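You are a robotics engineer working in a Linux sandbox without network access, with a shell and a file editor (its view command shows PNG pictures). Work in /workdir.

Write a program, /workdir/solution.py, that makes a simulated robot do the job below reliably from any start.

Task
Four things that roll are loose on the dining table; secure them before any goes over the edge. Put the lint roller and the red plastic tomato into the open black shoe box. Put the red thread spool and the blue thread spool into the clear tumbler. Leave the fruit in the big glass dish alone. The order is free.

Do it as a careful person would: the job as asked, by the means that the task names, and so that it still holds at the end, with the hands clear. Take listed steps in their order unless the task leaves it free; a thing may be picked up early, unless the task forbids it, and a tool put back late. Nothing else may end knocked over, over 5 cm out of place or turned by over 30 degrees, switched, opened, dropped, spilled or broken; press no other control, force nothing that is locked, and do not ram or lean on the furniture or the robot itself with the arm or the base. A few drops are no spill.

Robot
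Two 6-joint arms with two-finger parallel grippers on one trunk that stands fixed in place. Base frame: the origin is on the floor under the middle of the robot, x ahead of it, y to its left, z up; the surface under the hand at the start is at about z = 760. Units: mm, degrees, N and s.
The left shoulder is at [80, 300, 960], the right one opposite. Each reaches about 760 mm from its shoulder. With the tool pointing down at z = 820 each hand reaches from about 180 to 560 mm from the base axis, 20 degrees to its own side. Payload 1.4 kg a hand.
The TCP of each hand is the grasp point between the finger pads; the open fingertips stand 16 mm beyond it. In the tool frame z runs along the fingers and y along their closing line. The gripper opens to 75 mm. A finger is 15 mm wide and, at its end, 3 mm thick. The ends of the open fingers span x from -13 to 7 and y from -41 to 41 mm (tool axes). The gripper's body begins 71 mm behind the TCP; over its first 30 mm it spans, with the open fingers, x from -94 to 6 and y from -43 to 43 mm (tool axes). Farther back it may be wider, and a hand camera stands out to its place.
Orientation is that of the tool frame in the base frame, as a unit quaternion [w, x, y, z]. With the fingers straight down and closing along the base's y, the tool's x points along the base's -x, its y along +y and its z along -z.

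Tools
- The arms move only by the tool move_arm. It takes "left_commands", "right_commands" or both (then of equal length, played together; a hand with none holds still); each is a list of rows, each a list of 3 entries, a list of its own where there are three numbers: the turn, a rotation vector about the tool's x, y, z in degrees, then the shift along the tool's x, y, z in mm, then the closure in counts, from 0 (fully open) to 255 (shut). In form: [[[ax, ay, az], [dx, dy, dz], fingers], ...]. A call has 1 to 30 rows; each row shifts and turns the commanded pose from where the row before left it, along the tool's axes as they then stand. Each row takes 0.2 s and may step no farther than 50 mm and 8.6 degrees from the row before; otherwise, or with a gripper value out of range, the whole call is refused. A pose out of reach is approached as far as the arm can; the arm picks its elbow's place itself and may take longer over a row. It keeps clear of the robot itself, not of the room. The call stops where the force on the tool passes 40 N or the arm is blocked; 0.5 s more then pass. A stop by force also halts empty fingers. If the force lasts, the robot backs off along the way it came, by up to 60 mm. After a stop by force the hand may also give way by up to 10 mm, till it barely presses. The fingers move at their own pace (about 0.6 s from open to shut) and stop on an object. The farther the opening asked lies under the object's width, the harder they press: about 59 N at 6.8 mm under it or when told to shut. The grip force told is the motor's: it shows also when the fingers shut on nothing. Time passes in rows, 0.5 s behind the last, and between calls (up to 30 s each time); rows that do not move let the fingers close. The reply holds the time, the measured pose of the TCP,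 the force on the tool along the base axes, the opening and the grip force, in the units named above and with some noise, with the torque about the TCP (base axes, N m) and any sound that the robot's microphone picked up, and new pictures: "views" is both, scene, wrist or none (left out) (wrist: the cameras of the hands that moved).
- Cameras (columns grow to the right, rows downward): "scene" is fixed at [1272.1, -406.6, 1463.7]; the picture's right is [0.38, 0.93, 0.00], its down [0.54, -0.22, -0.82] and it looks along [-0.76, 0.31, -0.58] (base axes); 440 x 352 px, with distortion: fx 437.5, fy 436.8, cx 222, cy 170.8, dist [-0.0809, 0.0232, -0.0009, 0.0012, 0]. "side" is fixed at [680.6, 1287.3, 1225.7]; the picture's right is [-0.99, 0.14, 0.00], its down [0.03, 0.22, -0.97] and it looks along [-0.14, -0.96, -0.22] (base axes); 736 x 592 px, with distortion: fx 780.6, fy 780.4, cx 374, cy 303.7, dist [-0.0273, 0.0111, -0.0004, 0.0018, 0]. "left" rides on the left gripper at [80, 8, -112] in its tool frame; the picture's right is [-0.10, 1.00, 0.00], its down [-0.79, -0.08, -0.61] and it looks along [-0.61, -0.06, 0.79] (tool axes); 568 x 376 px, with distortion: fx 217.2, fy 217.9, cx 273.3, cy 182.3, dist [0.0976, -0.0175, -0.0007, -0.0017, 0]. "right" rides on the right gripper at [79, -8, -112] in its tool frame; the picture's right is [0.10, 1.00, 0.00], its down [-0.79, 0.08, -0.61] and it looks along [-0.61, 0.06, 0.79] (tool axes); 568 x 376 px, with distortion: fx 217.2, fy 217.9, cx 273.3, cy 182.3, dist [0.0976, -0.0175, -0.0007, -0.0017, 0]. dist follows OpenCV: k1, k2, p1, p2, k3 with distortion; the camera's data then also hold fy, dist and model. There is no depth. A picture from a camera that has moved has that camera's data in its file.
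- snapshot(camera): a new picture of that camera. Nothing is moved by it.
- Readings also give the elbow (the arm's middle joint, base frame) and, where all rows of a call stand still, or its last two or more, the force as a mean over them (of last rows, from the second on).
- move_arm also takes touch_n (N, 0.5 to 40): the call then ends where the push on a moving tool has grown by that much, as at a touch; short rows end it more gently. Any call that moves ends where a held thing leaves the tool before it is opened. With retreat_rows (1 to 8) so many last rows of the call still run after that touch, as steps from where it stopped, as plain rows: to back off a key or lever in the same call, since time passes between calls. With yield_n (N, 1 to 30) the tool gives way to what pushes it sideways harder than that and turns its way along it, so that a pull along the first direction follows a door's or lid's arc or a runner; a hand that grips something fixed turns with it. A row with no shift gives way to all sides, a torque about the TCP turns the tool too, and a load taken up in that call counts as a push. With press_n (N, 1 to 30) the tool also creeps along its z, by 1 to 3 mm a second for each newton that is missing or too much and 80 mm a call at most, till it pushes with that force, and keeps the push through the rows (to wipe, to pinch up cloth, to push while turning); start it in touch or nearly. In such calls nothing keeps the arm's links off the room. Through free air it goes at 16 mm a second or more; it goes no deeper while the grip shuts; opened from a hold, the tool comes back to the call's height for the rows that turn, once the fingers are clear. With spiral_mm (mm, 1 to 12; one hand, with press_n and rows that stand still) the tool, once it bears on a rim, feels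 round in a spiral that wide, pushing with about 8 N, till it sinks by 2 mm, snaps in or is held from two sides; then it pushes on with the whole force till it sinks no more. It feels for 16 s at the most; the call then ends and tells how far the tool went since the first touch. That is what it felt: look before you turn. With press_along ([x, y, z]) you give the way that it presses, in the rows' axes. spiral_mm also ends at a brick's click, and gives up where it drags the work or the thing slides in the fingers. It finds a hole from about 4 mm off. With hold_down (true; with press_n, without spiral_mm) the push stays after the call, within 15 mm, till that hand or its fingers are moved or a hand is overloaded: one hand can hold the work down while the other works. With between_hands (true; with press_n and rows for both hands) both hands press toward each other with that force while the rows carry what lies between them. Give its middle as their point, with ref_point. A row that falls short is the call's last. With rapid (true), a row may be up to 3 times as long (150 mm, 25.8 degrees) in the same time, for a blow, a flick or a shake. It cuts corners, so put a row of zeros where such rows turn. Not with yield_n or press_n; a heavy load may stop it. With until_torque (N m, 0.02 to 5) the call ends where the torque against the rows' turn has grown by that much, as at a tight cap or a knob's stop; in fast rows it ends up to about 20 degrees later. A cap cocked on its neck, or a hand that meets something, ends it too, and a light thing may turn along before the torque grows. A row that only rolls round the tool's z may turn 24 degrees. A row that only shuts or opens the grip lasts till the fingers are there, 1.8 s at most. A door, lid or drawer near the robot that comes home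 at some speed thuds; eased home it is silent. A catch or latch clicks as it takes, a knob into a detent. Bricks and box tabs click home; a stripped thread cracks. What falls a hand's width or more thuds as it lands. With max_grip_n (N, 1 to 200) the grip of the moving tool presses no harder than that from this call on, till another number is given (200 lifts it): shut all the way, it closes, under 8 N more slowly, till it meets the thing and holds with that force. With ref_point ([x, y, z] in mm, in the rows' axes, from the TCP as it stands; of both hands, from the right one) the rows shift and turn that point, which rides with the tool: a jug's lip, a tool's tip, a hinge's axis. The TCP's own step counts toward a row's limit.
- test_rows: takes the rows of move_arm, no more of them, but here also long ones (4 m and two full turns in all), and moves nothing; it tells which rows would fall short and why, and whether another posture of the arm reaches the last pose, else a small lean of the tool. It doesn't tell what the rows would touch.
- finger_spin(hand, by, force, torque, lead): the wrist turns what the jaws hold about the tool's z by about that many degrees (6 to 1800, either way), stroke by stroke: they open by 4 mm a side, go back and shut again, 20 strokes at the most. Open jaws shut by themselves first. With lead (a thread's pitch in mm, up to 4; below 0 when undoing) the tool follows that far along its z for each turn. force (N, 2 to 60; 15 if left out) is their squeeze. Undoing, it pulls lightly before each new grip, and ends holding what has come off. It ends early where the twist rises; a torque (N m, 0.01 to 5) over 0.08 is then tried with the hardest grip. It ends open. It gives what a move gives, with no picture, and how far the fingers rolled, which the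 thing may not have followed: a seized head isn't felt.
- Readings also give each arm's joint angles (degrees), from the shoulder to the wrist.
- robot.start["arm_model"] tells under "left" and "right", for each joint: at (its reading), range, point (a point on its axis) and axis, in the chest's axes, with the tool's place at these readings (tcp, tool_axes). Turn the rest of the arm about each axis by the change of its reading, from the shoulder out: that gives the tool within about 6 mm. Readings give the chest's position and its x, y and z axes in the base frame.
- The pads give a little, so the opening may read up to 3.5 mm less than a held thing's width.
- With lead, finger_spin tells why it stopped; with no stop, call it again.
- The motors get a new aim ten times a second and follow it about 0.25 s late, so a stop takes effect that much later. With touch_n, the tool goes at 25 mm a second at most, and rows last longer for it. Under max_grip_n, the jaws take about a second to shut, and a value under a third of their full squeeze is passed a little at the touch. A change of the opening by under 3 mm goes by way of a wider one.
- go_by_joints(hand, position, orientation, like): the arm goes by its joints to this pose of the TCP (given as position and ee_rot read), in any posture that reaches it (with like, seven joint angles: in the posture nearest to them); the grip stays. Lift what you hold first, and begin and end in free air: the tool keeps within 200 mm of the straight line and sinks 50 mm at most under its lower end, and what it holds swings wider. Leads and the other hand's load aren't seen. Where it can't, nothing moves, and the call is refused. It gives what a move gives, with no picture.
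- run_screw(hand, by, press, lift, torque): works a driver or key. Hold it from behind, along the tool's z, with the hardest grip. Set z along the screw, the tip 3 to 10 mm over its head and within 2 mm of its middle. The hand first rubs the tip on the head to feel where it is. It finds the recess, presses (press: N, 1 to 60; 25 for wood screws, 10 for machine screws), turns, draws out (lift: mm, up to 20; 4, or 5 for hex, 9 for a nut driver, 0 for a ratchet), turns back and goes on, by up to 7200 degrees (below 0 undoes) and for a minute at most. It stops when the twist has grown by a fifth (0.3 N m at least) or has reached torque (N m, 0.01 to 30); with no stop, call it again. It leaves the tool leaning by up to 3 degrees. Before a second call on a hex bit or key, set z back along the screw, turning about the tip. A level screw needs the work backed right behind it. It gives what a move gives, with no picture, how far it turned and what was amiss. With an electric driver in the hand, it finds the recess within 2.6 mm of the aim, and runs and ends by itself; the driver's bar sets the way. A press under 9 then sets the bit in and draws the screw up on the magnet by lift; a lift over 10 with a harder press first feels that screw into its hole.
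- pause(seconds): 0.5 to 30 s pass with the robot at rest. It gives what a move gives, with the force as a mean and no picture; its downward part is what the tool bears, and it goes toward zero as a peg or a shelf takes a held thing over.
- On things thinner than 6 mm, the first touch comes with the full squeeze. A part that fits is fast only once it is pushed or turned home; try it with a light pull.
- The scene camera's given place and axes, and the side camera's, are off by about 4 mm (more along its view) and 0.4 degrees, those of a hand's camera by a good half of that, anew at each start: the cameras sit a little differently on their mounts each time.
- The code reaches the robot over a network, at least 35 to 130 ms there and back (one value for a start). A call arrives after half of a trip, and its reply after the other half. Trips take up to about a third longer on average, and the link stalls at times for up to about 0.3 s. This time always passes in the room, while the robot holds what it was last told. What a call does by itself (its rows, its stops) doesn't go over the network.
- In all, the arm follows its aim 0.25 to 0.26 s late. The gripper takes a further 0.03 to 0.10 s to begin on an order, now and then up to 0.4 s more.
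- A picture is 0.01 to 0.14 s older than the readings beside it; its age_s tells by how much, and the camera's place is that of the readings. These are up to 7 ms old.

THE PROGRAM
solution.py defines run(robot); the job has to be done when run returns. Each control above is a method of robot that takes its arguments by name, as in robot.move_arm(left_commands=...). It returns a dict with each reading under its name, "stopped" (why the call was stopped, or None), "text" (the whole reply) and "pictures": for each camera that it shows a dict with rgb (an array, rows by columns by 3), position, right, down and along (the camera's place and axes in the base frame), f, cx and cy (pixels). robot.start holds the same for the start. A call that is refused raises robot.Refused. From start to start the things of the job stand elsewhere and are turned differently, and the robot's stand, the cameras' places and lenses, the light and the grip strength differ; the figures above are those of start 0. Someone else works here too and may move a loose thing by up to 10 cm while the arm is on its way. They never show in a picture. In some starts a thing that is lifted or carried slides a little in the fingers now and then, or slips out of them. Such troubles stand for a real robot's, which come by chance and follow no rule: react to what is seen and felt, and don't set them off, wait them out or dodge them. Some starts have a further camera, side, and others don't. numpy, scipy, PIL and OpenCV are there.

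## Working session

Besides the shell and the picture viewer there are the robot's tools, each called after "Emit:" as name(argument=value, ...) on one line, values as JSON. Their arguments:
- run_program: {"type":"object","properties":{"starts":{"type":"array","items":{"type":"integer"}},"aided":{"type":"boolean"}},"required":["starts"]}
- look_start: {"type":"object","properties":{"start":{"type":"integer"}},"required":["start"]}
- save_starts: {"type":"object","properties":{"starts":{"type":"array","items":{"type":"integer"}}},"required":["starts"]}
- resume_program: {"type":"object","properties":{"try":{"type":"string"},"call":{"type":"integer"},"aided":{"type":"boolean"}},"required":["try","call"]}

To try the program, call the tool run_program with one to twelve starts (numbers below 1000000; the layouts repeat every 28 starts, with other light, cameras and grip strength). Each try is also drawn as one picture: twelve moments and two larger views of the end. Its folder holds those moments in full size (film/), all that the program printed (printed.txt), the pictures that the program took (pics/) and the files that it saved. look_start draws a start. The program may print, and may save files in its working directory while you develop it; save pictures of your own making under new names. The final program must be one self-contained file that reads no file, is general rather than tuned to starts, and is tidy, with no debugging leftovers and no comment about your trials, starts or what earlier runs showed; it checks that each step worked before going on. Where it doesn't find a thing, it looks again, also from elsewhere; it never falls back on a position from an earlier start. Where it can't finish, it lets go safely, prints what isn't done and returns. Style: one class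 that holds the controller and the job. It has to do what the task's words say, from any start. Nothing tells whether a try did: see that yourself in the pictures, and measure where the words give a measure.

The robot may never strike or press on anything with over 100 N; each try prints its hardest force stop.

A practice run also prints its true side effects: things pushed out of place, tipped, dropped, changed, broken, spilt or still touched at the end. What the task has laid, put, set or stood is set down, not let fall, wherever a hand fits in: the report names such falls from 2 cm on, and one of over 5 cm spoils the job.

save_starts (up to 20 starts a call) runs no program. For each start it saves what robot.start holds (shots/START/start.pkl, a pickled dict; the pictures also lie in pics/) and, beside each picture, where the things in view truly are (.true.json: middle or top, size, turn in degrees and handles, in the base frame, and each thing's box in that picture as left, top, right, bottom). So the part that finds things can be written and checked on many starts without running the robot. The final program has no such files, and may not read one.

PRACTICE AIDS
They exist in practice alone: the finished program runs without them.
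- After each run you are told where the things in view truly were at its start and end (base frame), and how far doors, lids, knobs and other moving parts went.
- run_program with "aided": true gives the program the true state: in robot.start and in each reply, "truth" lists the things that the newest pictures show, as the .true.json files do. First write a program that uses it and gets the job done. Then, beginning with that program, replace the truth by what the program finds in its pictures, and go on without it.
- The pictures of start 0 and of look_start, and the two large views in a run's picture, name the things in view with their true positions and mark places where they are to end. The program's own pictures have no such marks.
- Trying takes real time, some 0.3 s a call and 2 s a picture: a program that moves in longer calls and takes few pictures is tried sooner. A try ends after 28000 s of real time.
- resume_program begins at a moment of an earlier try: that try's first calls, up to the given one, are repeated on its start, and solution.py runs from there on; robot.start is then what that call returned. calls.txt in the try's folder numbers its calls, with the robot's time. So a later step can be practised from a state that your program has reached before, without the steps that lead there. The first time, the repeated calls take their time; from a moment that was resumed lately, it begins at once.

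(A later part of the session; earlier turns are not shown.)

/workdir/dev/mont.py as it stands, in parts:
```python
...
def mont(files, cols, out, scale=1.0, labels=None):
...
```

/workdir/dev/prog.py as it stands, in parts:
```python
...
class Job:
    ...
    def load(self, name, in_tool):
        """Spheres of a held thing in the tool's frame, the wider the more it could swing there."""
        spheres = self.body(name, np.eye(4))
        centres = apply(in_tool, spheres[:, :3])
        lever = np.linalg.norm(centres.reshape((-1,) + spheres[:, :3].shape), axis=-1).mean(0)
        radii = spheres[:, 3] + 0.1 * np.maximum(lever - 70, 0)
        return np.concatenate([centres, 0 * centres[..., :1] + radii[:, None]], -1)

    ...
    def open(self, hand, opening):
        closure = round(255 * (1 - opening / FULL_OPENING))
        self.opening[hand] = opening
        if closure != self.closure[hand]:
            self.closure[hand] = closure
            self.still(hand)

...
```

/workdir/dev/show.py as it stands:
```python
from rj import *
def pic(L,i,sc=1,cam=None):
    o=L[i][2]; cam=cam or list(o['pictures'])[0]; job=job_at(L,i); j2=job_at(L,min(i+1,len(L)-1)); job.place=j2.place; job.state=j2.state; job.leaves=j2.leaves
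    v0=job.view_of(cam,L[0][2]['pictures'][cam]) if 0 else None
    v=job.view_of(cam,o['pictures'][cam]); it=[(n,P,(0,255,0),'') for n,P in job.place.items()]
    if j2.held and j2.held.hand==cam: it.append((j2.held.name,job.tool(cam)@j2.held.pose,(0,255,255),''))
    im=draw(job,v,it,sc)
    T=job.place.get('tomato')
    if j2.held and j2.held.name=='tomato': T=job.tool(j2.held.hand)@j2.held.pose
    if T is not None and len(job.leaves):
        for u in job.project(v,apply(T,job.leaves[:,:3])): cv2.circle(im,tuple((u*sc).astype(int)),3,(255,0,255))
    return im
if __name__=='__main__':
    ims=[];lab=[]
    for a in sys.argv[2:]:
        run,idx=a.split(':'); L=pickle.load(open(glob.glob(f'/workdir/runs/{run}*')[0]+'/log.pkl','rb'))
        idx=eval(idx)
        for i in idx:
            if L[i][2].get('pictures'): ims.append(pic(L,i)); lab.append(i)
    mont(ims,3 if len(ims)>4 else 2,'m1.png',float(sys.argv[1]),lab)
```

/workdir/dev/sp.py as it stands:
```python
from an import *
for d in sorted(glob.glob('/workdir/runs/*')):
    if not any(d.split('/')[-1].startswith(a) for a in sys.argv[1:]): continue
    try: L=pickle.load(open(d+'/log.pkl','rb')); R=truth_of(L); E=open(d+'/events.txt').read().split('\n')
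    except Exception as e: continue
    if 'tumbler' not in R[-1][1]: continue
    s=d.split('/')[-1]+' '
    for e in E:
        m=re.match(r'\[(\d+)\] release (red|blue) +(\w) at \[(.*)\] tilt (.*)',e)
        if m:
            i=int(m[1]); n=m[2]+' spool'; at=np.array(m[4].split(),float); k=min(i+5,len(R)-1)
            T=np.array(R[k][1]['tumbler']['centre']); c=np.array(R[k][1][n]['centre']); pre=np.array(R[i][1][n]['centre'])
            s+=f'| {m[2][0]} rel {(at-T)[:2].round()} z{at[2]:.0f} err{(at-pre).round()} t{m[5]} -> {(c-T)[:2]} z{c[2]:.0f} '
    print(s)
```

Emit:
run_program(starts=[33,40,41,20,21,22,23,24,25,26,27], aided=true)

```text
start 33: the program ran to its end; ended at 228 s after 118 calls; force stops 0; side effects: plastic tomato was let fall 3 cm into its place; picture: runs/011_start33/film.png
truly, at the start (base frame, mm): thread spool middle [550.0, -75.0, 781.0], turned 157.0 degrees; tumbler middle [746.0, -221.0, 806.0], turned -43.0 degrees; thread spool middle [539.0, -317.0, 781.0], turned 137.0 degrees; plastic tomato middle [578.0, 310.0, 796.0], turned 162.0 degrees; shoe box middle [722.0, 94.0, 818.0], turned -9.0 degrees; lint roller middle [484.0, 91.0, 785.0], turned 109.0 degrees; roll of the lint roller middle [467.0, 139.0, 785.0], turned to 0.0 degrees (shut 0.0, open 360.0); remote control middle [560.0, -690.0, 769.0], turned -10.0 degrees
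truly, at the end (base frame, mm): thread spool middle [748.0, -233.0, 786.0], turned 101.0 degrees; tumbler middle [746.0, -221.0, 806.0], turned -43.0 degrees; thread spool middle [738.0, -204.0, 793.0], turned -162.0 degrees; plastic tomato middle [752.0, 144.0, 800.0], turned 92.0 degrees; shoe box middle [722.0, 94.0, 818.0], turned -9.0 degrees; lint roller middle [691.0, 84.0, 789.0], turned -173.0 degrees
truly, parts that move: roll of the lint roller turns from 0 (shut) to 360 (open) degrees: 0 at the start, -0.3 to 0.1 on the way, -0.3 at the end
release red  r at [ 741.2 -225.4  849.4] tilt 51
release blue r at [ 742.6 -221.4  849.1] tilt 50
release lint l at [693.3  77.6 793.7] tilt 7
release toma l at [723.9 140.7 813.7] tilt 55
Done: all four things were seen in their containers.
calls 119 pics 47 t 228.4

start 40: the program ran to its end; ended at 270 s after 147 calls; force stops 0; side effects: none; picture: runs/011_start40/film.png
truly, at the start (base frame, mm): thread spool middle [448.0, -189.0, 781.0], turned -33.0 degrees; tumbler middle [502.0, -277.0, 806.0], turned -109.0 degrees; thread spool middle [395.0, -155.0, 781.0], turned 52.0 degrees; plastic tomato middle [495.0, 411.0, 796.0], turned -154.0 degrees; shoe box middle [636.0, 16.0, 818.0], turned 67.0 degrees; lint roller middle [416.0, 7.0, 785.0], turned -110.0 degrees; roll of the lint roller middle [399.0, -41.0, 785.0], turned to 0.0 degrees (shut 0.0, open 360.0); remote control middle [460.0, -690.0, 769.0], turned -10.0 degrees
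truly, at the end (base frame, mm): thread spool middle [502.0, -258.0, 794.0], turned 108.0 degrees; tumbler middle [502.0, -277.0, 806.0], turned -109.0 degrees; thread spool middle [501.0, -289.0, 828.0], turned 31.0 degrees; plastic tomato middle [654.0, 61.0, 800.0], turned 132.0 degrees; shoe box middle [636.0, 16.0, 818.0], turned 66.0 degrees; lint roller middle [697.0, 5.0, 789.0], turned -109.0 degrees
truly, parts that move: roll of the lint roller turns from 0 (shut) to 360 (open) degrees: 0 at the start, -4 to 0 on the way, -3.6 at the end
release red  r at [ 495.3 -280.3  850.7] tilt 41
release blue r at [ 493.2 -284.9  848.7] tilt 78
release lint l at [667.   11.6 799.5] tilt 7
release toma l at [643.   42.8 807.1] tilt 89
Done: all four things were seen in their containers.
calls 148 pics 57 t 269.6

start 41: the program ran to its end; ended at 216 s after 117 calls; force stops 0; side effects: none; picture: runs/011_start41/film.png
truly, at the start (base frame, mm): thread spool middle [455.0, -173.0, 781.0], turned -77.0 degrees; tumbler middle [585.0, -189.0, 806.0], turned -78.0 degrees; thread spool middle [512.0, -286.0, 781.0], turned -139.0 degrees; plastic tomato middle [485.0, 374.0, 796.0], turned -77.0 degrees; shoe box middle [696.0, 67.0, 818.0], turned -175.0 degrees; lint roller middle [449.0, 120.0, 785.0], turned -107.0 degrees; roll of the lint roller middle [434.0, 71.0, 785.0], turned to 0.0 degrees (shut 0.0, open 360.0); remote control middle [510.0, -690.0, 769.0], turned -10.0 degrees
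truly, at the end (base frame, mm): thread spool middle [574.0, -184.0, 786.0], turned -24.0 degrees; tumbler middle [585.0, -189.0, 806.0], turned -77.0 degrees; thread spool middle [594.0, -195.0, 809.0], turned 108.0 degrees; plastic tomato middle [653.0, 80.0, 800.0], turned -130.0 degrees; shoe box middle [694.0, 60.0, 818.0], turned -174.0 degrees; lint roller middle [742.0, 36.0, 789.0], turned -151.0 degrees
truly, parts that move: roll of the lint roller turns from 0 (shut) to 360 (open) degrees: 0 at the start, -2.8 to 0 on the way, -2.8 at the end
release red  r at [ 579.5 -189.9  850.9] tilt 46
release blue r at [ 585.6 -197.3  835.4] tilt 82
release lint l at [731.8  52.3 794.9] tilt 3
release toma l at [659.5  65.5 804.9] tilt 60
Done: all four things were seen in their containers.
calls 118 pics 46 t 216.0

start 20: the program ran to its end; ended at 263 s after 131 calls; force stops 0; side effects: none; picture: runs/011_start20/film.png
truly, at the start (base frame, mm): thread spool middle [480.0, -242.0, 781.0], turned -113.0 degrees; tumbler middle [665.0, -225.0, 806.0], turned -32.0 degrees; thread spool middle [657.0, -345.0, 781.0], turned 171.0 degrees; plastic tomato middle [532.0, 343.0, 796.0], turned -89.0 degrees; shoe box middle [742.0, 64.0, 818.0], turned 175.0 degrees; lint roller middle [497.0, -35.0, 785.0], turned -67.0 degrees; roll of the lint roller middle [517.0, -82.0, 785.0], turned to 0.0 degrees (shut 0.0, open 360.0)
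truly, at the end (base frame, mm): thread spool middle [662.0, -236.0, 786.0], turned -104.0 degrees; tumbler middle [665.0, -225.0, 806.0], turned -32.0 degrees; thread spool middle [668.0, -222.0, 795.0], turned 120.0 degrees; plastic tomato middle [631.0, 86.0, 786.0], turned -50.0 degrees; shoe box middle [736.0, 72.0, 818.0], turned 174.0 degrees; lint roller middle [717.0, 34.0, 789.0], turned 16.0 degrees
truly, parts that move: roll of the lint roller turns from 0 (shut) to 360 (open) degrees: 0 at the start, -8.6 to 27.5 on the way, 27.2 at the end
release red  r at [ 666.3 -225.2  850.7] tilt 50
release blue r at [ 664.6 -220.9  847. ] tilt 79
release lint l at [710.1  41.2 807.6] tilt 18
release toma l at [677.   91.9 807. ] tilt 53
Done: all four things were seen in their containers.
calls 132 pics 53 t 262.7

start 21: the program ran to its end; ended at 264 s after 128 calls; force stops 0; side effects: none; picture: runs/011_start21/film.png
truly, at the start (base frame, mm): thread spool middle [430.0, -223.0, 781.0], turned 8.0 degrees; tumbler middle [620.0, -242.0, 806.0], turned 136.0 degrees; thread spool middle [472.0, -303.0, 781.0], turned -76.0 degrees; plastic tomato middle [379.0, 284.0, 796.0], turned 37.0 degrees; shoe box middle [633.0, 35.0, 818.0], turned -118.0 degrees; lint roller middle [420.0, 42.0, 785.0], turned -82.0 degrees; roll of the lint roller middle [427.0, -9.0, 785.0], turned to 0.0 degrees (shut 0.0, open 360.0); remote control middle [460.0, -690.0, 769.0], turned -10.0 degrees
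truly, at the end (base frame, mm): thread spool middle [612.0, -233.0, 786.0], turned 132.0 degrees; tumbler middle [620.0, -242.0, 806.0], turned 136.0 degrees; thread spool middle [627.0, -249.0, 806.0], turned -149.0 degrees; plastic tomato middle [546.0, -5.0, 800.0], turned -48.0 degrees; shoe box middle [620.0, 36.0, 818.0], turned -121.0 degrees; lint roller middle [654.0, 27.0, 789.0], turned -100.0 degrees
truly, parts that move: roll of the lint roller turns from 0 (shut) to 360 (open) degrees: 0 at the start, -0.4 to 5.8 on the way, 5.2 at the end
release red  r at [ 619.4 -239.4  851. ] tilt 47
release blue r at [ 626.2 -244.1  837.7] tilt 80
release lint l at [650.7  37.4 795.4] tilt 6
Hitch: the tomato is not where it was
release toma r at [570.7  -5.9 797.4] tilt 64
Done: all four things were seen in their containers.
calls 129 pics 48 t 264.2

start 22: the program ran to its end; ended at 239 s after 131 calls; force stops 0; side effects: none; picture: runs/011_start22/film.png
truly, at the start (base frame, mm): thread spool middle [494.0, -214.0, 781.0], turned -148.0 degrees; tumbler middle [556.0, -330.0, 806.0], turned -110.0 degrees; thread spool middle [558.0, -234.0, 781.0], turned 85.0 degrees; plastic tomato middle [532.0, 338.0, 796.0], turned 66.0 degrees; shoe box middle [721.0, 56.0, 818.0], turned 10.0 degrees; lint roller middle [470.0, 56.0, 785.0], turned -103.0 degrees; roll of the lint roller middle [459.0, 6.0, 785.0], turned to 0.0 degrees (shut 0.0, open 360.0)
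truly, at the end (base frame, mm): thread spool middle [568.0, -334.0, 786.0], turned -18.0 degrees; tumbler middle [556.0, -330.0, 806.0], turned -109.0 degrees; thread spool middle [548.0, -325.0, 793.0], turned -178.0 degrees; plastic tomato middle [645.0, 72.0, 802.0], turned 155.0 degrees; shoe box middle [721.0, 56.0, 818.0], turned 10.0 degrees; lint roller middle [742.0, 35.0, 789.0], turned -143.0 degrees
truly, parts that move: roll of the lint roller turns from 0 (shut) to 360 (open) degrees: 0 at the start, -3.2 to 0 on the way, -3.2 at the end
Hitch: the red spool is not where it was
release red  r at [ 545.9 -328.3  849. ] tilt 45
release blue r at [ 541.7 -332.2  836. ] tilt 78
release lint l at [734.2  39.7 800.3] tilt 4
release toma l at [651.6  54.1 805.7] tilt 82
Done: all four things were seen in their containers.
calls 132 pics 50 t 238.6

start 23: the program ran to its end; ended at 264 s after 132 calls; force stops 0; side effects: none; picture: runs/011_start23/film.png
truly, at the start (base frame, mm): thread spool middle [503.0, -78.0, 781.0], turned -56.0 degrees; tumbler middle [664.0, -118.0, 806.0], turned -117.0 degrees; thread spool middle [515.0, -137.0, 781.0], turned 83.0 degrees; plastic tomato middle [555.0, 421.0, 796.0], turned -164.0 degrees; shoe box middle [730.0, 149.0, 818.0], turned -14.0 degrees; lint roller middle [507.0, 175.0, 785.0], turned -88.0 degrees; roll of the lint roller middle [509.0, 124.0, 785.0], turned to 0.0 degrees (shut 0.0, open 360.0); remote control middle [560.0, -640.0, 769.0], turned -10.0 degrees
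truly, at the end (base frame, mm): thread spool middle [675.0, -124.0, 786.0], turned -27.0 degrees; tumbler middle [664.0, -118.0, 806.0], turned -117.0 degrees; thread spool middle [655.0, -110.0, 808.0], turned -132.0 degrees; plastic tomato middle [692.0, 136.0, 800.0], turned -136.0 degrees; shoe box middle [730.0, 149.0, 818.0], turned -14.0 degrees; lint roller middle [760.0, 165.0, 789.0], turned -51.0 degrees
truly, parts that move: roll of the lint roller turns from 0 (shut) to 360 (open) degrees: 0 at the start, -30.2 to 28.1 on the way, -30.2 at the end
Hitch: the red spool has moved
release red  r at [ 665.9 -112.6  849.4] tilt 52
release blue r at [ 664.6 -113.3  848.8] tilt 55
release lint l at [741.6 151.1 801.4] tilt -5
release toma l at [689.9 124.5 800.8] tilt 70
Done: all four things were seen in their containers.
calls 133 pics 51 t 263.5

start 24: the program ran to its end; ended at 241 s after 123 calls; force stops 0; side effects: none; picture: runs/011_start24/film.png
truly, at the start (base frame, mm): thread spool middle [475.0, -159.0, 781.0], turned -82.0 degrees; tumbler middle [655.0, -242.0, 806.0], turned -35.0 degrees; thread spool middle [567.0, -277.0, 781.0], turned 112.0 degrees; plastic tomato middle [547.0, 349.0, 796.0], turned -49.0 degrees; shoe box middle [665.0, 56.0, 818.0], turned -39.0 degrees; lint roller middle [430.0, 80.0, 785.0], turned -90.0 degrees; roll of the lint roller middle [430.0, 29.0, 785.0], turned to 0.0 degrees (shut 0.0, open 360.0); remote control middle [510.0, -690.0, 769.0], turned -10.0 degrees
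truly, at the end (base frame, mm): thread spool middle [647.0, -233.0, 786.0], turned -48.0 degrees; tumbler middle [655.0, -242.0, 806.0], turned -35.0 degrees; thread spool middle [661.0, -250.0, 806.0], turned 52.0 degrees; plastic tomato middle [596.0, 109.0, 800.0], turned -84.0 degrees; shoe box middle [672.0, 62.0, 818.0], turned -42.0 degrees; lint roller middle [703.0, 41.0, 789.0], turned 103.0 degrees
truly, parts that move: roll of the lint roller turns from 0 (shut) to 360 (open) degrees: 0 at the start, -2.6 to 0 on the way, -2.6 at the end
Hitch: the red spool has moved
release red  r at [ 639.  -247.7  852.3] tilt 45
release blue r at [ 646.8 -253.6  841.6] tilt 76
release lint l at [688.3  14.5 794.8] tilt 7
release toma l at [610.3  90.7 801. ] tilt 81
Done: all four things were seen in their containers.
calls 124 pics 52 t 241.2

start 25: the program ran to its end; ended at 225 s after 129 calls; force stops 0; side effects: none; picture: runs/011_start25/film.png
truly, at the start (base frame, mm): thread spool middle [518.0, -225.0, 781.0], turned 87.0 degrees; tumbler middle [498.0, -355.0, 806.0], turned -171.0 degrees; thread spool middle [472.0, -152.0, 781.0], turned 154.0 degrees; plastic tomato middle [541.0, 300.0, 796.0], turned -133.0 degrees; shoe box middle [690.0, -23.0, 818.0], turned -28.0 degrees; lint roller middle [430.0, 30.0, 785.0], turned -90.0 degrees; roll of the lint roller middle [430.0, -21.0, 785.0], turned to 0.0 degrees (shut 0.0, open 360.0)
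truly, at the end (base frame, mm): thread spool middle [483.0, -353.0, 793.0], turned 136.0 degrees; tumbler middle [498.0, -355.0, 806.0], turned -171.0 degrees; thread spool middle [509.0, -362.0, 793.0], turned 142.0 degrees; plastic tomato middle [630.0, -9.0, 800.0], turned 117.0 degrees; shoe box middle [687.0, -29.0, 818.0], turned -28.0 degrees; lint roller middle [696.0, 39.0, 789.0], turned 153.0 degrees
truly, parts that move: roll of the lint roller turns from 0 (shut) to 360 (open) degrees: 0 at the start, -2.9 to 6.1 on the way, 6.1 at the end
release red  r at [ 499.9 -354.8  846.5] tilt 45
release blue r at [ 511.8 -352.6  847.9] tilt 52
release lint r at [694.2  23.  797.2] tilt 11
release toma l at [624.8 -17.4 806. ] tilt 81
Done: all four things were seen in their containers.
calls 130 pics 47 t 225.4

start 26: the program ran to its end; ended at 232 s after 119 calls; force stops 0; side effects: none; picture: runs/011_start26/film.png
truly, at the start (base frame, mm): thread spool middle [452.0, -203.0, 781.0], turned 58.0 degrees; tumbler middle [645.0, -255.0, 806.0], turned 91.0 degrees; thread spool middle [434.0, -354.0, 781.0], turned 168.0 degrees; plastic tomato middle [511.0, 346.0, 796.0], turned -97.0 degrees; shoe box middle [682.0, -34.0, 818.0], turned -9.0 degrees; lint roller middle [447.0, 12.0, 785.0], turned 90.0 degrees; roll of the lint roller middle [447.0, 63.0, 785.0], turned to 0.0 degrees (shut 0.0, open 360.0); remote control middle [510.0, -690.0, 769.0], turned -10.0 degrees
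truly, at the end (base frame, mm): thread spool middle [637.0, -246.0, 786.0], turned 130.0 degrees; tumbler middle [645.0, -255.0, 806.0], turned 91.0 degrees; thread spool middle [644.0, -259.0, 796.0], turned 92.0 degrees; plastic tomato middle [622.0, 38.0, 790.0], turned -77.0 degrees; shoe box middle [682.0, -19.0, 818.0], turned -11.0 degrees; lint roller middle [654.0, -26.0, 789.0], turned -170.0 degrees
truly, parts that move: roll of the lint roller turns from 0 (shut) to 360 (open) degrees: 0 at the start, -2.2 to 0 on the way, -1.8 at the end
release red  r at [ 642.2 -252.1  849.1] tilt 52
release blue r at [ 645.8 -258.9  852.6] tilt 58
release lint l at [653.  -40.2 798.2] tilt 6
release toma l at [642.   24.2 814.4] tilt 50
Done: all four things were seen in their containers.
calls 120 pics 45 t 231.8

start 27: the program ran to its end; ended at 225 s after 125 calls; force stops 0; side effects: none; picture: runs/011_start27/film.png
truly, at the start (base frame, mm): thread spool middle [437.0, -221.0, 781.0], turned 32.0 degrees; tumbler middle [657.0, -194.0, 806.0], turned 107.0 degrees; thread spool middle [541.0, -273.0, 781.0], turned 159.0 degrees; plastic tomato middle [421.0, 342.0, 796.0], turned -6.0 degrees; shoe box middle [703.0, 144.0, 818.0], turned -55.0 degrees; lint roller middle [433.0, 100.0, 785.0], turned 87.0 degrees; roll of the lint roller middle [435.0, 151.0, 785.0], turned to 0.0 degrees (shut 0.0, open 360.0); remote control middle [510.0, -640.0, 769.0], turned -10.0 degrees
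truly, at the end (base frame, mm): thread spool middle [654.0, -200.0, 786.0], turned 78.0 degrees; tumbler middle [657.0, -194.0, 806.0], turned 107.0 degrees; thread spool middle [655.0, -182.0, 793.0], turned 161.0 degrees; plastic tomato middle [613.0, 161.0, 800.0], turned -110.0 degrees; shoe box middle [703.0, 144.0, 818.0], turned -55.0 degrees; lint roller middle [716.0, 132.0, 789.0], turned 104.0 degrees; remote control middle [510.0, -640.0, 769.0], turned -10.0 degrees
truly, parts that move: roll of the lint roller turns from 0 (shut) to 360 (open) degrees: 0 at the start, 0 to 0.8 on the way, 0.8 at the end
release red  r at [ 653.8 -199.9  849.8] tilt 49
release blue r at [ 652.4 -189.8  850.3] tilt 55
release lint l at [723.7 129.4 794.7] tilt 5
release toma l at [641.  165.8 814.4] tilt 67
Done: all four things were seen in their containers.
calls 126 pics 47 t 224.6
```

```bash
cd /workdir/dev; OMP_NUM_THREADS=1 python3 an.py 011 | grep -vE "spool moved|pick (red|blue)|release (red|blue)" | cut -c1-110; OMP_NUM_THREADS=1 python3 sp.py 011
```

```text
== 011_start20
[77] pick lint roller err [-0.6 -0.9  1.2 -2.7  0.5  1.4] 2.5s
[90] release lint l at [710.1  41.2 807.6] tilt 18
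[91]  shoe box moved [90..91] [0. 4. 0.] to [740.  68. 818.] yaw 175.0
[91]  lint roller moved [90..91] [ 13. -17. -18.] to [722.  31. 789.] yaw 17.0
[93]  shoe box moved [92..93] [-4.  4.  0.] to [736.  72. 818.] yaw 174.0
[93]  lint roller moved [92..93] [-5.  5.  0.] to [717.  34. 789.] yaw 16.0
[111]  tomato moved [110..111] [-1. -2.  5.] to [529. 340. 801.] yaw -89.0
[114] pick tomato err [-0.6 -0.9  1.  -2.8  0.7  1.6] 2.1s
[123] release toma l at [677.   91.9 807. ] tilt 53
[124]  tomato moved [123..124] [  0.  -4. -10.] to [641.  84. 793.] yaw -46.0
[126]  tomato moved [125..126] [-10.   2.  -7.] to [631.  86. 786.] yaw -50.0
[126]  !! tomato est [677.   91.9 794. ] true [631.  86. 786.]
== 011_start21
[32]  !! red spool est [ 600.7 -260.5  818.2] true [ 615. -234.  786.]
[71] pick lint roller err [ 0.  -0.1  0.6 -1.1  0.3 -2.1] 2.0s
[80] release lint l at [650.7  37.4 795.4] tilt 6
[81]  lint roller moved [80..81] [-1. -3. -5.] to [645.  30. 789.] yaw -98.0
[89]  tomato moved [88..89] [ -5. -11. -10.] to [374. 273. 786.] yaw 26.0
[90] pick HITCH the tomato is not where it was
[107] pick tomato err [-0.4  0.2  0.4  0.  -0.5  2. ] 2.2s
[114]  shoe box moved [113..114] [-9.  2.  0.] to [624.  37. 818.] yaw -121.0
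[114]  lint roller moved [113..114] [-18.   3.   0.] to [627.  33. 789.] yaw -99.0
[115]  shoe box moved [114..115] [-4. -1.  0.] to [620.  36. 818.] yaw -121.0
[115]  lint roller moved [114..115] [-10.   0.   0.] to [617.  33. 789.] yaw -100.0
[115]  !! lint roller est [648.9  28.8 787.5] true [617.  33. 789.]
[119]  lint roller moved [118..119] [37. -6.  0.] to [654.  27. 789.] yaw -100.0
[123] release toma r at [570.7  -5.9 797.4] tilt 64
[124]  tomato moved [123..124] [ 1.  6. -7.] to [541.  -4. 798.] yaw -52.0
[126]  tomato moved [125..126] [ 5. -1.  2.] to [546.  -5. 800.] yaw -48.0
== 011_start22
[17]  !! red spool est [ 487.1 -214.4  781.1] true [ 494. -302.  781.]
[20] pick HITCH the red spool is not where it was
[87] pick lint roller err [-1.3 -1.2  2.1 -2.   1.6 -1.6] 1.7s
[95] release lint l at [734.2  39.7 800.3] tilt 4
[96]  lint roller moved [95..96] [ 12. -18. -10.] to [742.  35. 789.] yaw -142.0
[98]  lint roller moved [97..98] [-4.  5.  0.] to [738.  40. 789.] yaw -142.0
[119] pick tomato err [-1.  -1.2  1.6 -2.4  2.1 -0.9] 2.1s
[126]  lint roller moved [125..126] [ 4. -5.  0.] to [742.  35. 789.] yaw -143.0
[126] release toma l at [651.6  54.1 805.7] tilt 82
[127]  tomato moved [126..127] [ -7.  -1. -10.] to [645.  72. 802.] yaw 155.0
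== 011_start23
[17]  !! red spool est [503.7 -76.6 782. ] true [556. -95. 781.]
[18] pick HITCH the red spool has moved
[83]  lint roller moved [82..83] [-4.  0.  0.] to [503. 175. 785.] yaw -87.0
[88] pick lint roller err [ 0.8  0.7 -0.7  1.1 -1.   1.9] 1.9s
[96] release lint l at [741.6 151.1 801.4] tilt -5
[97]  lint roller moved [96..97] [ 17.  17. -12.] to [760. 165. 789.] yaw -51.0
[99]  lint roller moved [98..99] [-4. -3.  0.] to [756. 162. 789.] yaw -51.0
[110]  tomato moved [109..110] [ 8.  7. -3.] to [563. 428. 793.] yaw -169.0
[111]  tomato moved [110..111] [ 2.  1. -1.] to [565. 429. 792.] yaw -171.0
[115]  tomato moved [114..115] [ 2. -2.  0.] to [565. 424. 794.] yaw -178.0
[119] pick tomato err [ 0.7  0.6 -0.5  1.4 -1.2  1.7] 2.6s
[127]  lint roller moved [126..127] [3. 2. 0.] to [760. 165. 789.] yaw -51.0
[127] release toma l at [689.9 124.5 800.8] tilt 70
[128]  tomato moved [127..128] [ 2. -1.  1.] to [686. 142. 798.] yaw -134.0
[129]  tomato moved [128..129] [  8. -11.   4.] to [694. 131. 802.] yaw -136.0
[130]  tomato moved [129..130] [-2.  5. -2.] to [692. 136. 800.] yaw -136.0
== 011_start24
[1]  !! red spool est [ 439.3 -139.8  781.3] true [ 475. -159.  781.]
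[1]  !! blue spool est [ 537.1 -252.8  781. ] true [ 567. -277.  781.]
[10] pick HITCH the red spool has moved
[11]  !! red spool est [532.1 531.9 774. ] true [ 475. -159.  781.]
[14]  !! lint roller est [398.1  71.1 785. ] true [430.  80. 785.]
[17]  !! lint roller est [406.5  71.1 783.4] true [430.  80. 785.]
[22]  !! lint roller est [404.1  75.1 783.8] true [430.  80. 785.]
[44]  !! red spool est [ 633.9 -255.9  803.1] true [ 654. -238.  786.]
[72]  !! blue spool est [ 631.1 -263.6  788.2] true [ 661. -250.  806.]
[83]  lint roller moved [82..83] [-3.  0.  0.] to [427.  80. 785.] yaw -90.0
[86] pick lint roller err [-1.5 -0.2  0.9 -0.7  0.  -0.7] 2.2s
[93]  shoe box moved [92..93] [3. 3. 0.] to [668.  59. 818.] yaw -40.0
[93] release lint l at [688.3  14.5 794.8] tilt 7
[94]  shoe box moved [93..94] [4. 3. 0.] to [672.  62. 818.] yaw -42.0
[94]  lint roller moved [93..94] [21.  9. -4.] to [711.  42. 789.] yaw 103.0
[94]  !! lint roller est [688.3  14.5 787. ] true [711.  42. 789.]
[96]  lint roller moved [95..96] [-8. -1.  0.] to [703.  41. 789.] yaw 103.0
[107]  tomato moved [106..107] [ 1. -2.  1.] to [548. 347. 797.] yaw -50.0
[110] pick tomato err [-1.2 -0.4  1.  -0.8 -0.8  0. ] 2.2s
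[118] release toma l at [610.3  90.7 801. ] tilt 81
[119]  tomato moved [118..119] [ 7. -2. -8.] to [596. 109. 800.] yaw -84.0
== 011_start25
[75]  !! red spool est [ 512.9 -360.   795.6] true [ 483. -353.  793.]
[94] pick lint roller err [-0.2 -0.4  0.9 -2.4 -0.3  3.7] 1.8s
[101] release lint r at [694.2  23.  797.2] tilt 11
[102]  lint roller moved [101..102] [13. 30. -4.] to [700.  45. 789.] yaw 152.0
[104]  shoe box moved [103..104] [-3. -6.  0.] to [687. -29. 818.] yaw -28.0
[104]  lint roller moved [103..104] [-4. -6.  0.] to [696.  39. 789.] yaw 153.0
[117] pick tomato err [ 0.1  0.  -0.5 -0.5  0.7 -1.2] 2.0s
[124] release toma l at [624.8 -17.4 806. ] tilt 81
[125]  tomato moved [124..125] [ -1.   3. -20.] to [630.  -9. 800.] yaw 117.0
== 011_start26
[61]  !! blue spool est [ 632.6 -235.1  819.2] true [ 644. -259.  796.]
[78] pick lint roller err [-0.4 -0.5  1.  -0.5  1.6  2. ] 1.8s
[87] release lint l at [653.  -40.2 798.2] tilt 6
[88]  lint roller moved [87..88] [-1. -1. -6.] to [654. -41. 789.] yaw -168.0
[90]  shoe box moved [89..90] [1. 7. 0.] to [683. -27. 818.] yaw -10.0
[90]  lint roller moved [89..90] [0. 7. 0.] to [654. -34. 789.] yaw -169.0
[99]  tomato moved [98..99] [-3. -1.  0.] to [508. 345. 796.] yaw -96.0
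[103]  tomato moved [102..103] [-1. -2.  2.] to [507. 343. 798.] yaw -97.0
[106] pick tomato err [-0.7 -0.4  0.8 -0.5  1.8  2. ] 2.1s
[114]  shoe box moved [113..114] [1. 7. 0.] to [683. -18. 818.] yaw -11.0
[114]  lint roller moved [113..114] [1. 8. 0.] to [655. -24. 789.] yaw -170.0
[114] release toma l at [642.   24.2 814.4] tilt 50
[115]  tomato moved [114..115] [  5.   1. -10.] to [620.  33. 803.] yaw -75.0
[117]  tomato moved [116..117] [  2.   5. -13.] to [622.  38. 790.] yaw -77.0
== 011_start27
[81] pick lint roller err [-0.6 -0.4  0.8 -1.1  1.1  1.2] 1.8s
[88] release lint l at [723.7 129.4 794.7] tilt 5
[89]  lint roller moved [88..89] [-6.  3. -7.] to [717. 132. 789.] yaw 105.0
[96]  tomato moved [95..96] [-2. -2.  0.] to [419. 340. 796.] yaw -6.0
[98]  tomato moved [97..98] [-1.  8. -3.] to [418. 348. 793.] yaw 0.0
[102]  tomato moved [101..102] [ 4. -1.  0.] to [425. 348. 794.] yaw -1.0
[104]  tomato moved [103..104] [-5.  4.  0.] to [420. 352. 794.] yaw -16.0
[108] pick tomato err [-0.5 -0.5  0.7 -0.9  1.   1.1] 2.2s
[117] release toma l at [641.  165.8 814.4] tilt 67
[118]  tomato moved [117..118] [ -7. -14. -17.] to [609. 167. 798.] yaw -110.0
[120]  tomato moved [119..120] [ 4. -6.  2.] to [613. 161. 800.] yaw -110.0
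== 011_start33
[79]  lint roller moved [78..79] [3. 1. 0.] to [487.  92. 785.] yaw 109.0
[82] pick lint roller err [-0.2 -0.7  1.  -0.2 -0.4  1.5] 1.7s
[90] release lint l at [693.3  77.6 793.7] tilt 7
[91]  lint roller moved [90..91] [-5. -2. -4.] to [691.  83. 789.] yaw -173.0
[106] pick tomato err [-0.3 -0.6  1.  -0.6 -0.4  1.2] 2.5s
[113] release toma l at [723.9 140.7 813.7] tilt 55
[114]  tomato moved [113..114] [ 22.   0. -31.] to [754. 136. 800.] yaw 86.0
[115]  tomato moved [114..115] [-2.  8.  0.] to [752. 144. 800.] yaw 92.0
== 011_start40
[107]  lint roller moved [106..107] [-4.  1.  0.] to [412.   8. 785.] yaw -110.0
[110] pick lint roller err [-0.9 -0.7  1.4 -1.3 -0.2  2.9] 1.7s
[117] release lint l at [667.   11.6 799.5] tilt 7
[118]  lint roller moved [117..118] [ 28. -11.  -9.] to [697.   5. 789.] yaw -109.0
[118]  !! lint roller est [667.   11.6 787. ] true [697.   5. 789.]
[135] pick tomato err [-0.8 -1.   1.5 -1.1 -0.1  2.8] 2.0s
[142] release toma l at [643.   42.8 807.1] tilt 89
[143]  tomato moved [142..143] [  2.  -3. -26.] to [654.  61. 800.] yaw 132.0
== 011_start41
[73] pick lint roller err [ 0.2  0.1  0.8 -0.4 -0.8 -3.1] 1.8s
[87] release lint l at [731.8  52.3 794.9] tilt 3
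[88]  shoe box moved [87..88] [ 1. -4.  0.] to [696.  59. 818.] yaw -173.0
[88]  lint roller moved [87..88] [  9. -23.  -5.] to [743.  35. 789.] yaw -150.0
[104] pick tomato err [ 0.2 -0.3  0.6 -0.1 -0.8 -2.9] 2.2s
[112] release toma l at [659.5  65.5 804.9] tilt 60
[113]  tomato moved [112..113] [  5. -14.  -5.] to [654.  80. 800.] yaw -131.0
011_start20 | r rel [ 1. -0.] z851 err[ 4. -0. -2.] t50 -> [-4. -8.] z786 | b rel [-0.  4.] z847 err[2. 3. 1.] t79 -> [3. 3.] z795 
011_start21 | r rel [-1.  3.] z851 err[3. 2. 0.] t47 -> [-5.  8.] z786 | b rel [ 6. -2.] z838 err[ 5. -4. -0.] t80 -> [ 7. -7.] z806 
011_start22 | r rel [-10.   2.] z849 err[-10.  -3.  -3.] t45 -> [10. -2.] z786 | b rel [-14.  -2.] z836 err[-8. -0.  0.] t78 -> [-8.  5.] z793 
011_start23 | r rel [2. 5.] z849 err[4. 8. 0.] t52 -> [7. 0.] z786 | b rel [1. 5.] z849 err[4. 2. 1.] t55 -> [-9.  8.] z808 
011_start24 | r rel [-16.  -6.] z852 err[-14.  -6.   1.] t45 -> [-1.  4.] z786 | b rel [ -8. -12.] z842 err[ -9. -12.   2.] t76 -> [ 6. -8.] z806 
011_start25 | r rel [2. 0.] z846 err[13.  1. -4.] t45 -> [-11.   2.] z793 | b rel [14.  2.] z848 err[14. -1. -0.] t52 -> [11. -7.] z793 
011_start26 | r rel [-3.  3.] z849 err[0. 3. 0.] t52 -> [-1.  8.] z786 | b rel [ 1. -4.] z853 err[-1. -3. -2.] t58 -> [-1. -4.] z796 
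011_start27 | r rel [-3. -6.] z850 err[ 3. -4. -1.] t49 -> [ 0. -9.] z786 | b rel [-5.  4.] z850 err[ 0.  3. -1.] t55 -> [-2. 12.] z793 
011_start33 | r rel [-5. -4.] z849 err[-3. -2. -1.] t51 -> [ 5. -8.] z786 | b rel [-3. -0.] z849 err[-5. -5. -1.] t50 -> [-8. 17.] z793 
011_start40 | r rel [-7. -3.] z851 err[-6. -5. -3.] t41 -> [ 0. 14.] z793 | b rel [-9. -8.] z849 err[-9. -6. -0.] t78 -> [ -1. -12.] z828 
011_start41 | r rel [-6. -1.] z851 err[-2. -3. -0.] t46 -> [0. 6.] z786 | b rel [ 1. -8.] z835 err[-0. -7. -1.] t82 -> [ 9. -6.] z809 
```

```bash
cd /workdir/dev; grep -E "^\[([0-9]|1[0-9]|2[0-5])\] (observe|pick|choose)" ../runs/011_start24/events.txt | sed -e 's/observe //' | cut -c1-120 | head -70
```

```text
[0] scene shoe box w0 q0.82 sh1.00 su1 ch[ 0.9 -6.1 -6.1] at[665.   54.7 759.8] 0.8s
[0] scene tumbler w0 q0.81 sh1.00 su0 ch[7.7 6.7 2. ] at[ 654.5 -242.7  760.1] 0.4s
[0] scene tomato w0 q0.79 sh1.00 su0 ch[-12.4   0.3  -0.5] at[572.6 356.3 792. ] 0.1s
[0] scene red spool w0 q0.88 sh1.00 su0 ch[-10.   -9.   -5.3] at[ 471.7 -160.8  781.5] 0.2s
[0] scene blue spool w0 q0.65 sh1.00 su0 ch[-7.3 -2.1  0.1] at[ 565.1 -278.1  781.5] 0.2s
[0] observe_fingers left [ 0.2  0.7 -0.8  0.1  0.  -0.1] 0.0s
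[0] left shoe box w0 q0.92 sh0.50 su1 ch[-0.8  3.3 -9.6] at[670.5  54.4 759.9] 0.1s
[0] left lint roller w0 q0.86 sh0.80 su0 ch[-2.8 10.6  1.2] at[435.8  81.6 785.2] 0.6s
[0] left tomato w0 q0.76 sh0.62 su2 ch[  6.2  -0.2 -10.5] at[575.1 355.6 790.4] 0.1s
[0] observe_fingers right [ 0.5  0.6  1.4  0.1  0.  -0.1] 0.0s
[0] right shoe box w0 q0.97 sh0.16 su3 ch[ 1.9  7.2 19.5] at[670.7  53.9 760.2] 0.1s
[0] right lint roller w0 q0.63 sh0.57 su7 ch[ 51.9 -14.3  -9.6] at[438.6  78.6 785.2] 0.7s
[0] right red spool w0 q0.94 sh0.88 su2 ch[-2.8  3.  -3.9] at[ 439.6 -139.9  781.2] 0.2s
[0] right blue spool w0 q0.92 sh1.00 su3 ch[11.8  2.  -7.8] at[ 537.1 -252.8  781. ] 0.3s
[1] scene shoe box w0 q0.83 sh1.00 su0 ch[-1.8 -0.5 -1.8] at[672.2  50.7 760.4] 0.1s
[1] scene tumbler w1 q0.79 sh1.00 su0 ch[1.  1.3 1.8] at[ 660.8 -247.6  760.2] 0.0s
[1] scene lint roller w0 q0.84 sh0.44 su2 ch[ 9.8 -0.7  5.5] at[438.7  76.8 785.3] 0.1s
[1] scene tomato w0 q0.81 sh1.00 su0 ch[-1.2  1.1 -1.7] at[574.9 351.9 790. ] 0.0s
[1] scene red spool w0 q0.90 sh1.00 su0 ch[-7.5 -4.  -3.2] at[ 475.9 -165.5  781.5] 0.3s
[1] scene blue spool w0 q0.67 sh1.00 su0 ch[-3.3 -2.5  0.6] at[ 568.3 -283.   781.5] 0.3s
[3] observe_fingers right [ 0.8  1.6  1.6  0.2  0.  -0.1] 0.0s
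[3] right tumbler w1 q0.96 sh1.00 su20 ch[-22.7  21.2  -2.9] at[ 649.  -243.8  760.2] 0.0s
[3] right red spool w0 q0.78 sh1.00 su8 ch[ -9.7 -18.   -2.5] at[ 460.4 -176.   780.3] 0.1s
[3] right blue spool w0 q0.86 sh1.00 su1 ch[ 2.5 -2.   4.3] at[ 562.3 -284.4  781.8] 0.0s
[4] scene shoe box w0 q0.81 sh1.00 su1 ch[-3.4 -0.2 -1.9] at[666.2  50.3 760.6] 0.1s
[4] scene tumbler w0 q0.91 sh1.00 su3 ch[ 5.5 -2.8  4.1] at[ 649.6 -242.9  760.9] 0.0s
[4] scene lint roller w0 q0.80 sh0.46 su1 ch[6.1 3.1 7. ] at[435.9  75.2 785.3] 0.1s
[4] scene tomato w1 q0.80 sh1.00 su0 ch[-1.  1. -1.] at[570.9 351.2 790.3] 0.0s
[4] scene red spool w0 q0.88 sh1.00 su3 ch[-0.6  3.6 -6.5] at[ 461.6 -174.2  779.8] 0.1s
[4] scene blue spool w0 q0.67 sh1.00 su0 ch[-1.1  2.1  1.7] at[ 562.4 -284.5  781.9] 0.1s
[6] observe_fingers left [-0.7  0.6 -0.8  0.1 -0.1 -0.1] 0.0s
[6] left shoe box w0 q0.71 sh0.44 su1 ch[4.1 0.  4. ] at[666.   49.4 760.6] 0.1s
[6] left tomato w1 q0.95 sh1.00 su2 ch[  1.9   0.2 -11.1] at[570.7 350.6 789.9] 0.0s
[6] choose red spool right 8 [0. 0. 0.] 5.2s
[10] observe_fingers right [ 0.8  1.9  1.6  0.3  0.1 -0.1] 0.0s
[10] right red spool w1 q0.61 sh1.00 su0 ch[ 1.8  8.8 -0.2] at[533.5 535.4 774. ] 0.3s
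[10] right blue spool w0 q0.95 sh1.00 su2 ch[ 7.4 -1.6 -4.7] at[ 556.  -262.2  781.2] 0.2s
[10] pick HITCH the red spool has moved
[11] scene shoe box w0 q0.81 sh1.00 su1 ch[-3.  -0.6 -2.2] at[665.   49.2 760.6] 0.1s
[11] scene tumbler w0 q0.85 sh1.00 su2 ch[ 4.3 -2.2  3.8] at[ 649.1 -244.5  761.3] 0.0s
[11] scene lint roller w0 q0.84 sh0.44 su0 ch[4.3 1.7 5.4] at[434.9  74.1 785.5] 0.1s
[11] scene tomato w0 q0.80 sh1.00 su0 ch[0.1 0.6 1. ] at[570.  350.6 789.9] 0.0s
[11] scene red spool w1 q0.88 sh1.00 su0 ch[ 1.3 -4.6 -2.4] at[ 467.6 -166.8  781.5] 0.3s
[11] scene blue spool w0 q0.60 sh1.00 su0 ch[-3.3  2.1 -4.3] at[ 572.3 -274.2  773.9] 0.3s
[13] observe_fingers right [ 0.7  1.8  1.7  0.4  0.1 -0.2] 0.0s
[13] right tumbler w0 q0.91 sh0.65 su23 ch[ 0.1 19.4 -1.7] at[ 648.2 -240.2  761.2] 0.0s
[13] right lint roller w0 q0.87 sh1.00 su0 ch[ 2.7 -6.4  0.1] at[398.7  71.4 785. ] 1.6s
[13] right red spool w1 q0.76 sh1.00 su1 ch[-6.1 -1.2  0.3] at[ 461.1 -164.9  781.1] 0.0s
[13] right blue spool w0 q0.93 sh1.00 su1 ch[-6.   2.1 -0.8] at[ 560.8 -278.   781.4] 0.2s
[14] scene shoe box w0 q0.83 sh1.00 su1 ch[-2.9 -0.3 -2.3] at[663.   51.2 760.2] 0.1s
[14] scene tumbler w0 q0.86 sh1.00 su2 ch[ 2.2 -4.3  1.7] at[ 647.2 -241.6  761.4] 0.0s
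[14] scene lint roller w0 q0.80 sh0.46 su23 ch[29.5  5.3 -1.8] at[409.2  71.  783.6] 2.1s
[14] scene tomato w0 q0.81 sh1.00 su0 ch[-2.3  0.5 -1. ] at[567.4 351.  791. ] 0.0s
[14] scene red spool w0 q0.89 sh1.00 su0 ch[-3.3 -3.2 -3.5] at[ 464.4 -166.5  781.4] 0.1s
[14] scene blue spool w1 q0.66 sh1.00 su1 ch[-3.3 -0.2  2.8] at[ 561.4 -281.2  781.9] 0.3s
[16] right tumbler w0 q0.73 sh0.88 su5 ch[-7.4 -2.7  0.8] at[ 644.8 -244.5  761.1] 0.0s
[16] right lint roller w0 q0.84 sh0.62 su5 ch[-3.6 -7.7 -2.6] at[407.3  70.7 783.3] 0.0s
[16] right red spool w0 q0.87 sh1.00 su2 ch[-1.5  0.5 -3.7] at[ 460.5 -166.2  781. ] 0.0s
[16] right blue spool w1 q0.87 sh1.00 su1 ch[ 0.5  0.8 -1.2] at[ 556.7 -281.   781.8] 0.0s
[18] observe_fingers left [-0.7  1.1 -0.7  0.1 -0.1 -0.1] 0.0s
[18] left tomato w1 q0.94 sh1.00 su2 ch[ 3.5 -3.1 -7.4] at[568.1 352.6 791.1] 0.0s
[18] choose red spool right 8 [0. 0. 0.] 5.0s
[21] right tumbler w0 q0.97 sh0.80 su16 ch[-0.  13.8 -4.4] at[ 641.  -242.2  760.9] 0.0s
[21] right lint roller w0 q0.84 sh0.32 su2 ch[-3.   2.1  0.9] at[404.8  75.2 783.8] 0.1s
[21] right red spool w1 q0.79 sh1.00 su1 ch[-0.2  1.4  0.9] at[ 457.1 -163.2  781.1] 0.0s
[21] right blue spool w0 q0.95 sh1.00 su1 ch[ 0.8  0.3 -0.4] at[ 553.  -279.8  781.7] 0.1s
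[23] right tumbler w0 q0.93 sh0.40 su4 ch[-0.3  3.6  0.1] at[ 640.  -242.2  760.7] 0.0s
[23] right lint roller w0 q0.85 sh0.57 su3 ch[-1.4 -0.   3.9] at[404.7  75.2 784.3] 0.1s
[23] right red spool w1 q0.73 sh1.00 su0 ch[-0.1 -0.5  1.7] at[ 457.5 -163.6  781.3] 0.1s
[23] right blue spool w0 q0.95 sh1.00 su1 ch[ 1.1 -0.3 -0.6] at[ 553.3 -279.8  781.6] 0.1s
```

```bash
cd /workdir/dev; OMP_NUM_THREADS=1 python3 - <<'E'
from show import *
L=pickle.load(open('/workdir/runs/011_start24/log.pkl','rb'))
idx=[i for i,l in enumerate(L) if l[2].get('pictures')]
ims=[pic(L,0,1,c) for c in('scene','left','right')]+[pic(L,i) for i in idx[1:7]]
mont(ims,3,'m1.png',0.8,['s','l','r']+idx[1:7])
E
```

```text
(no output)
```

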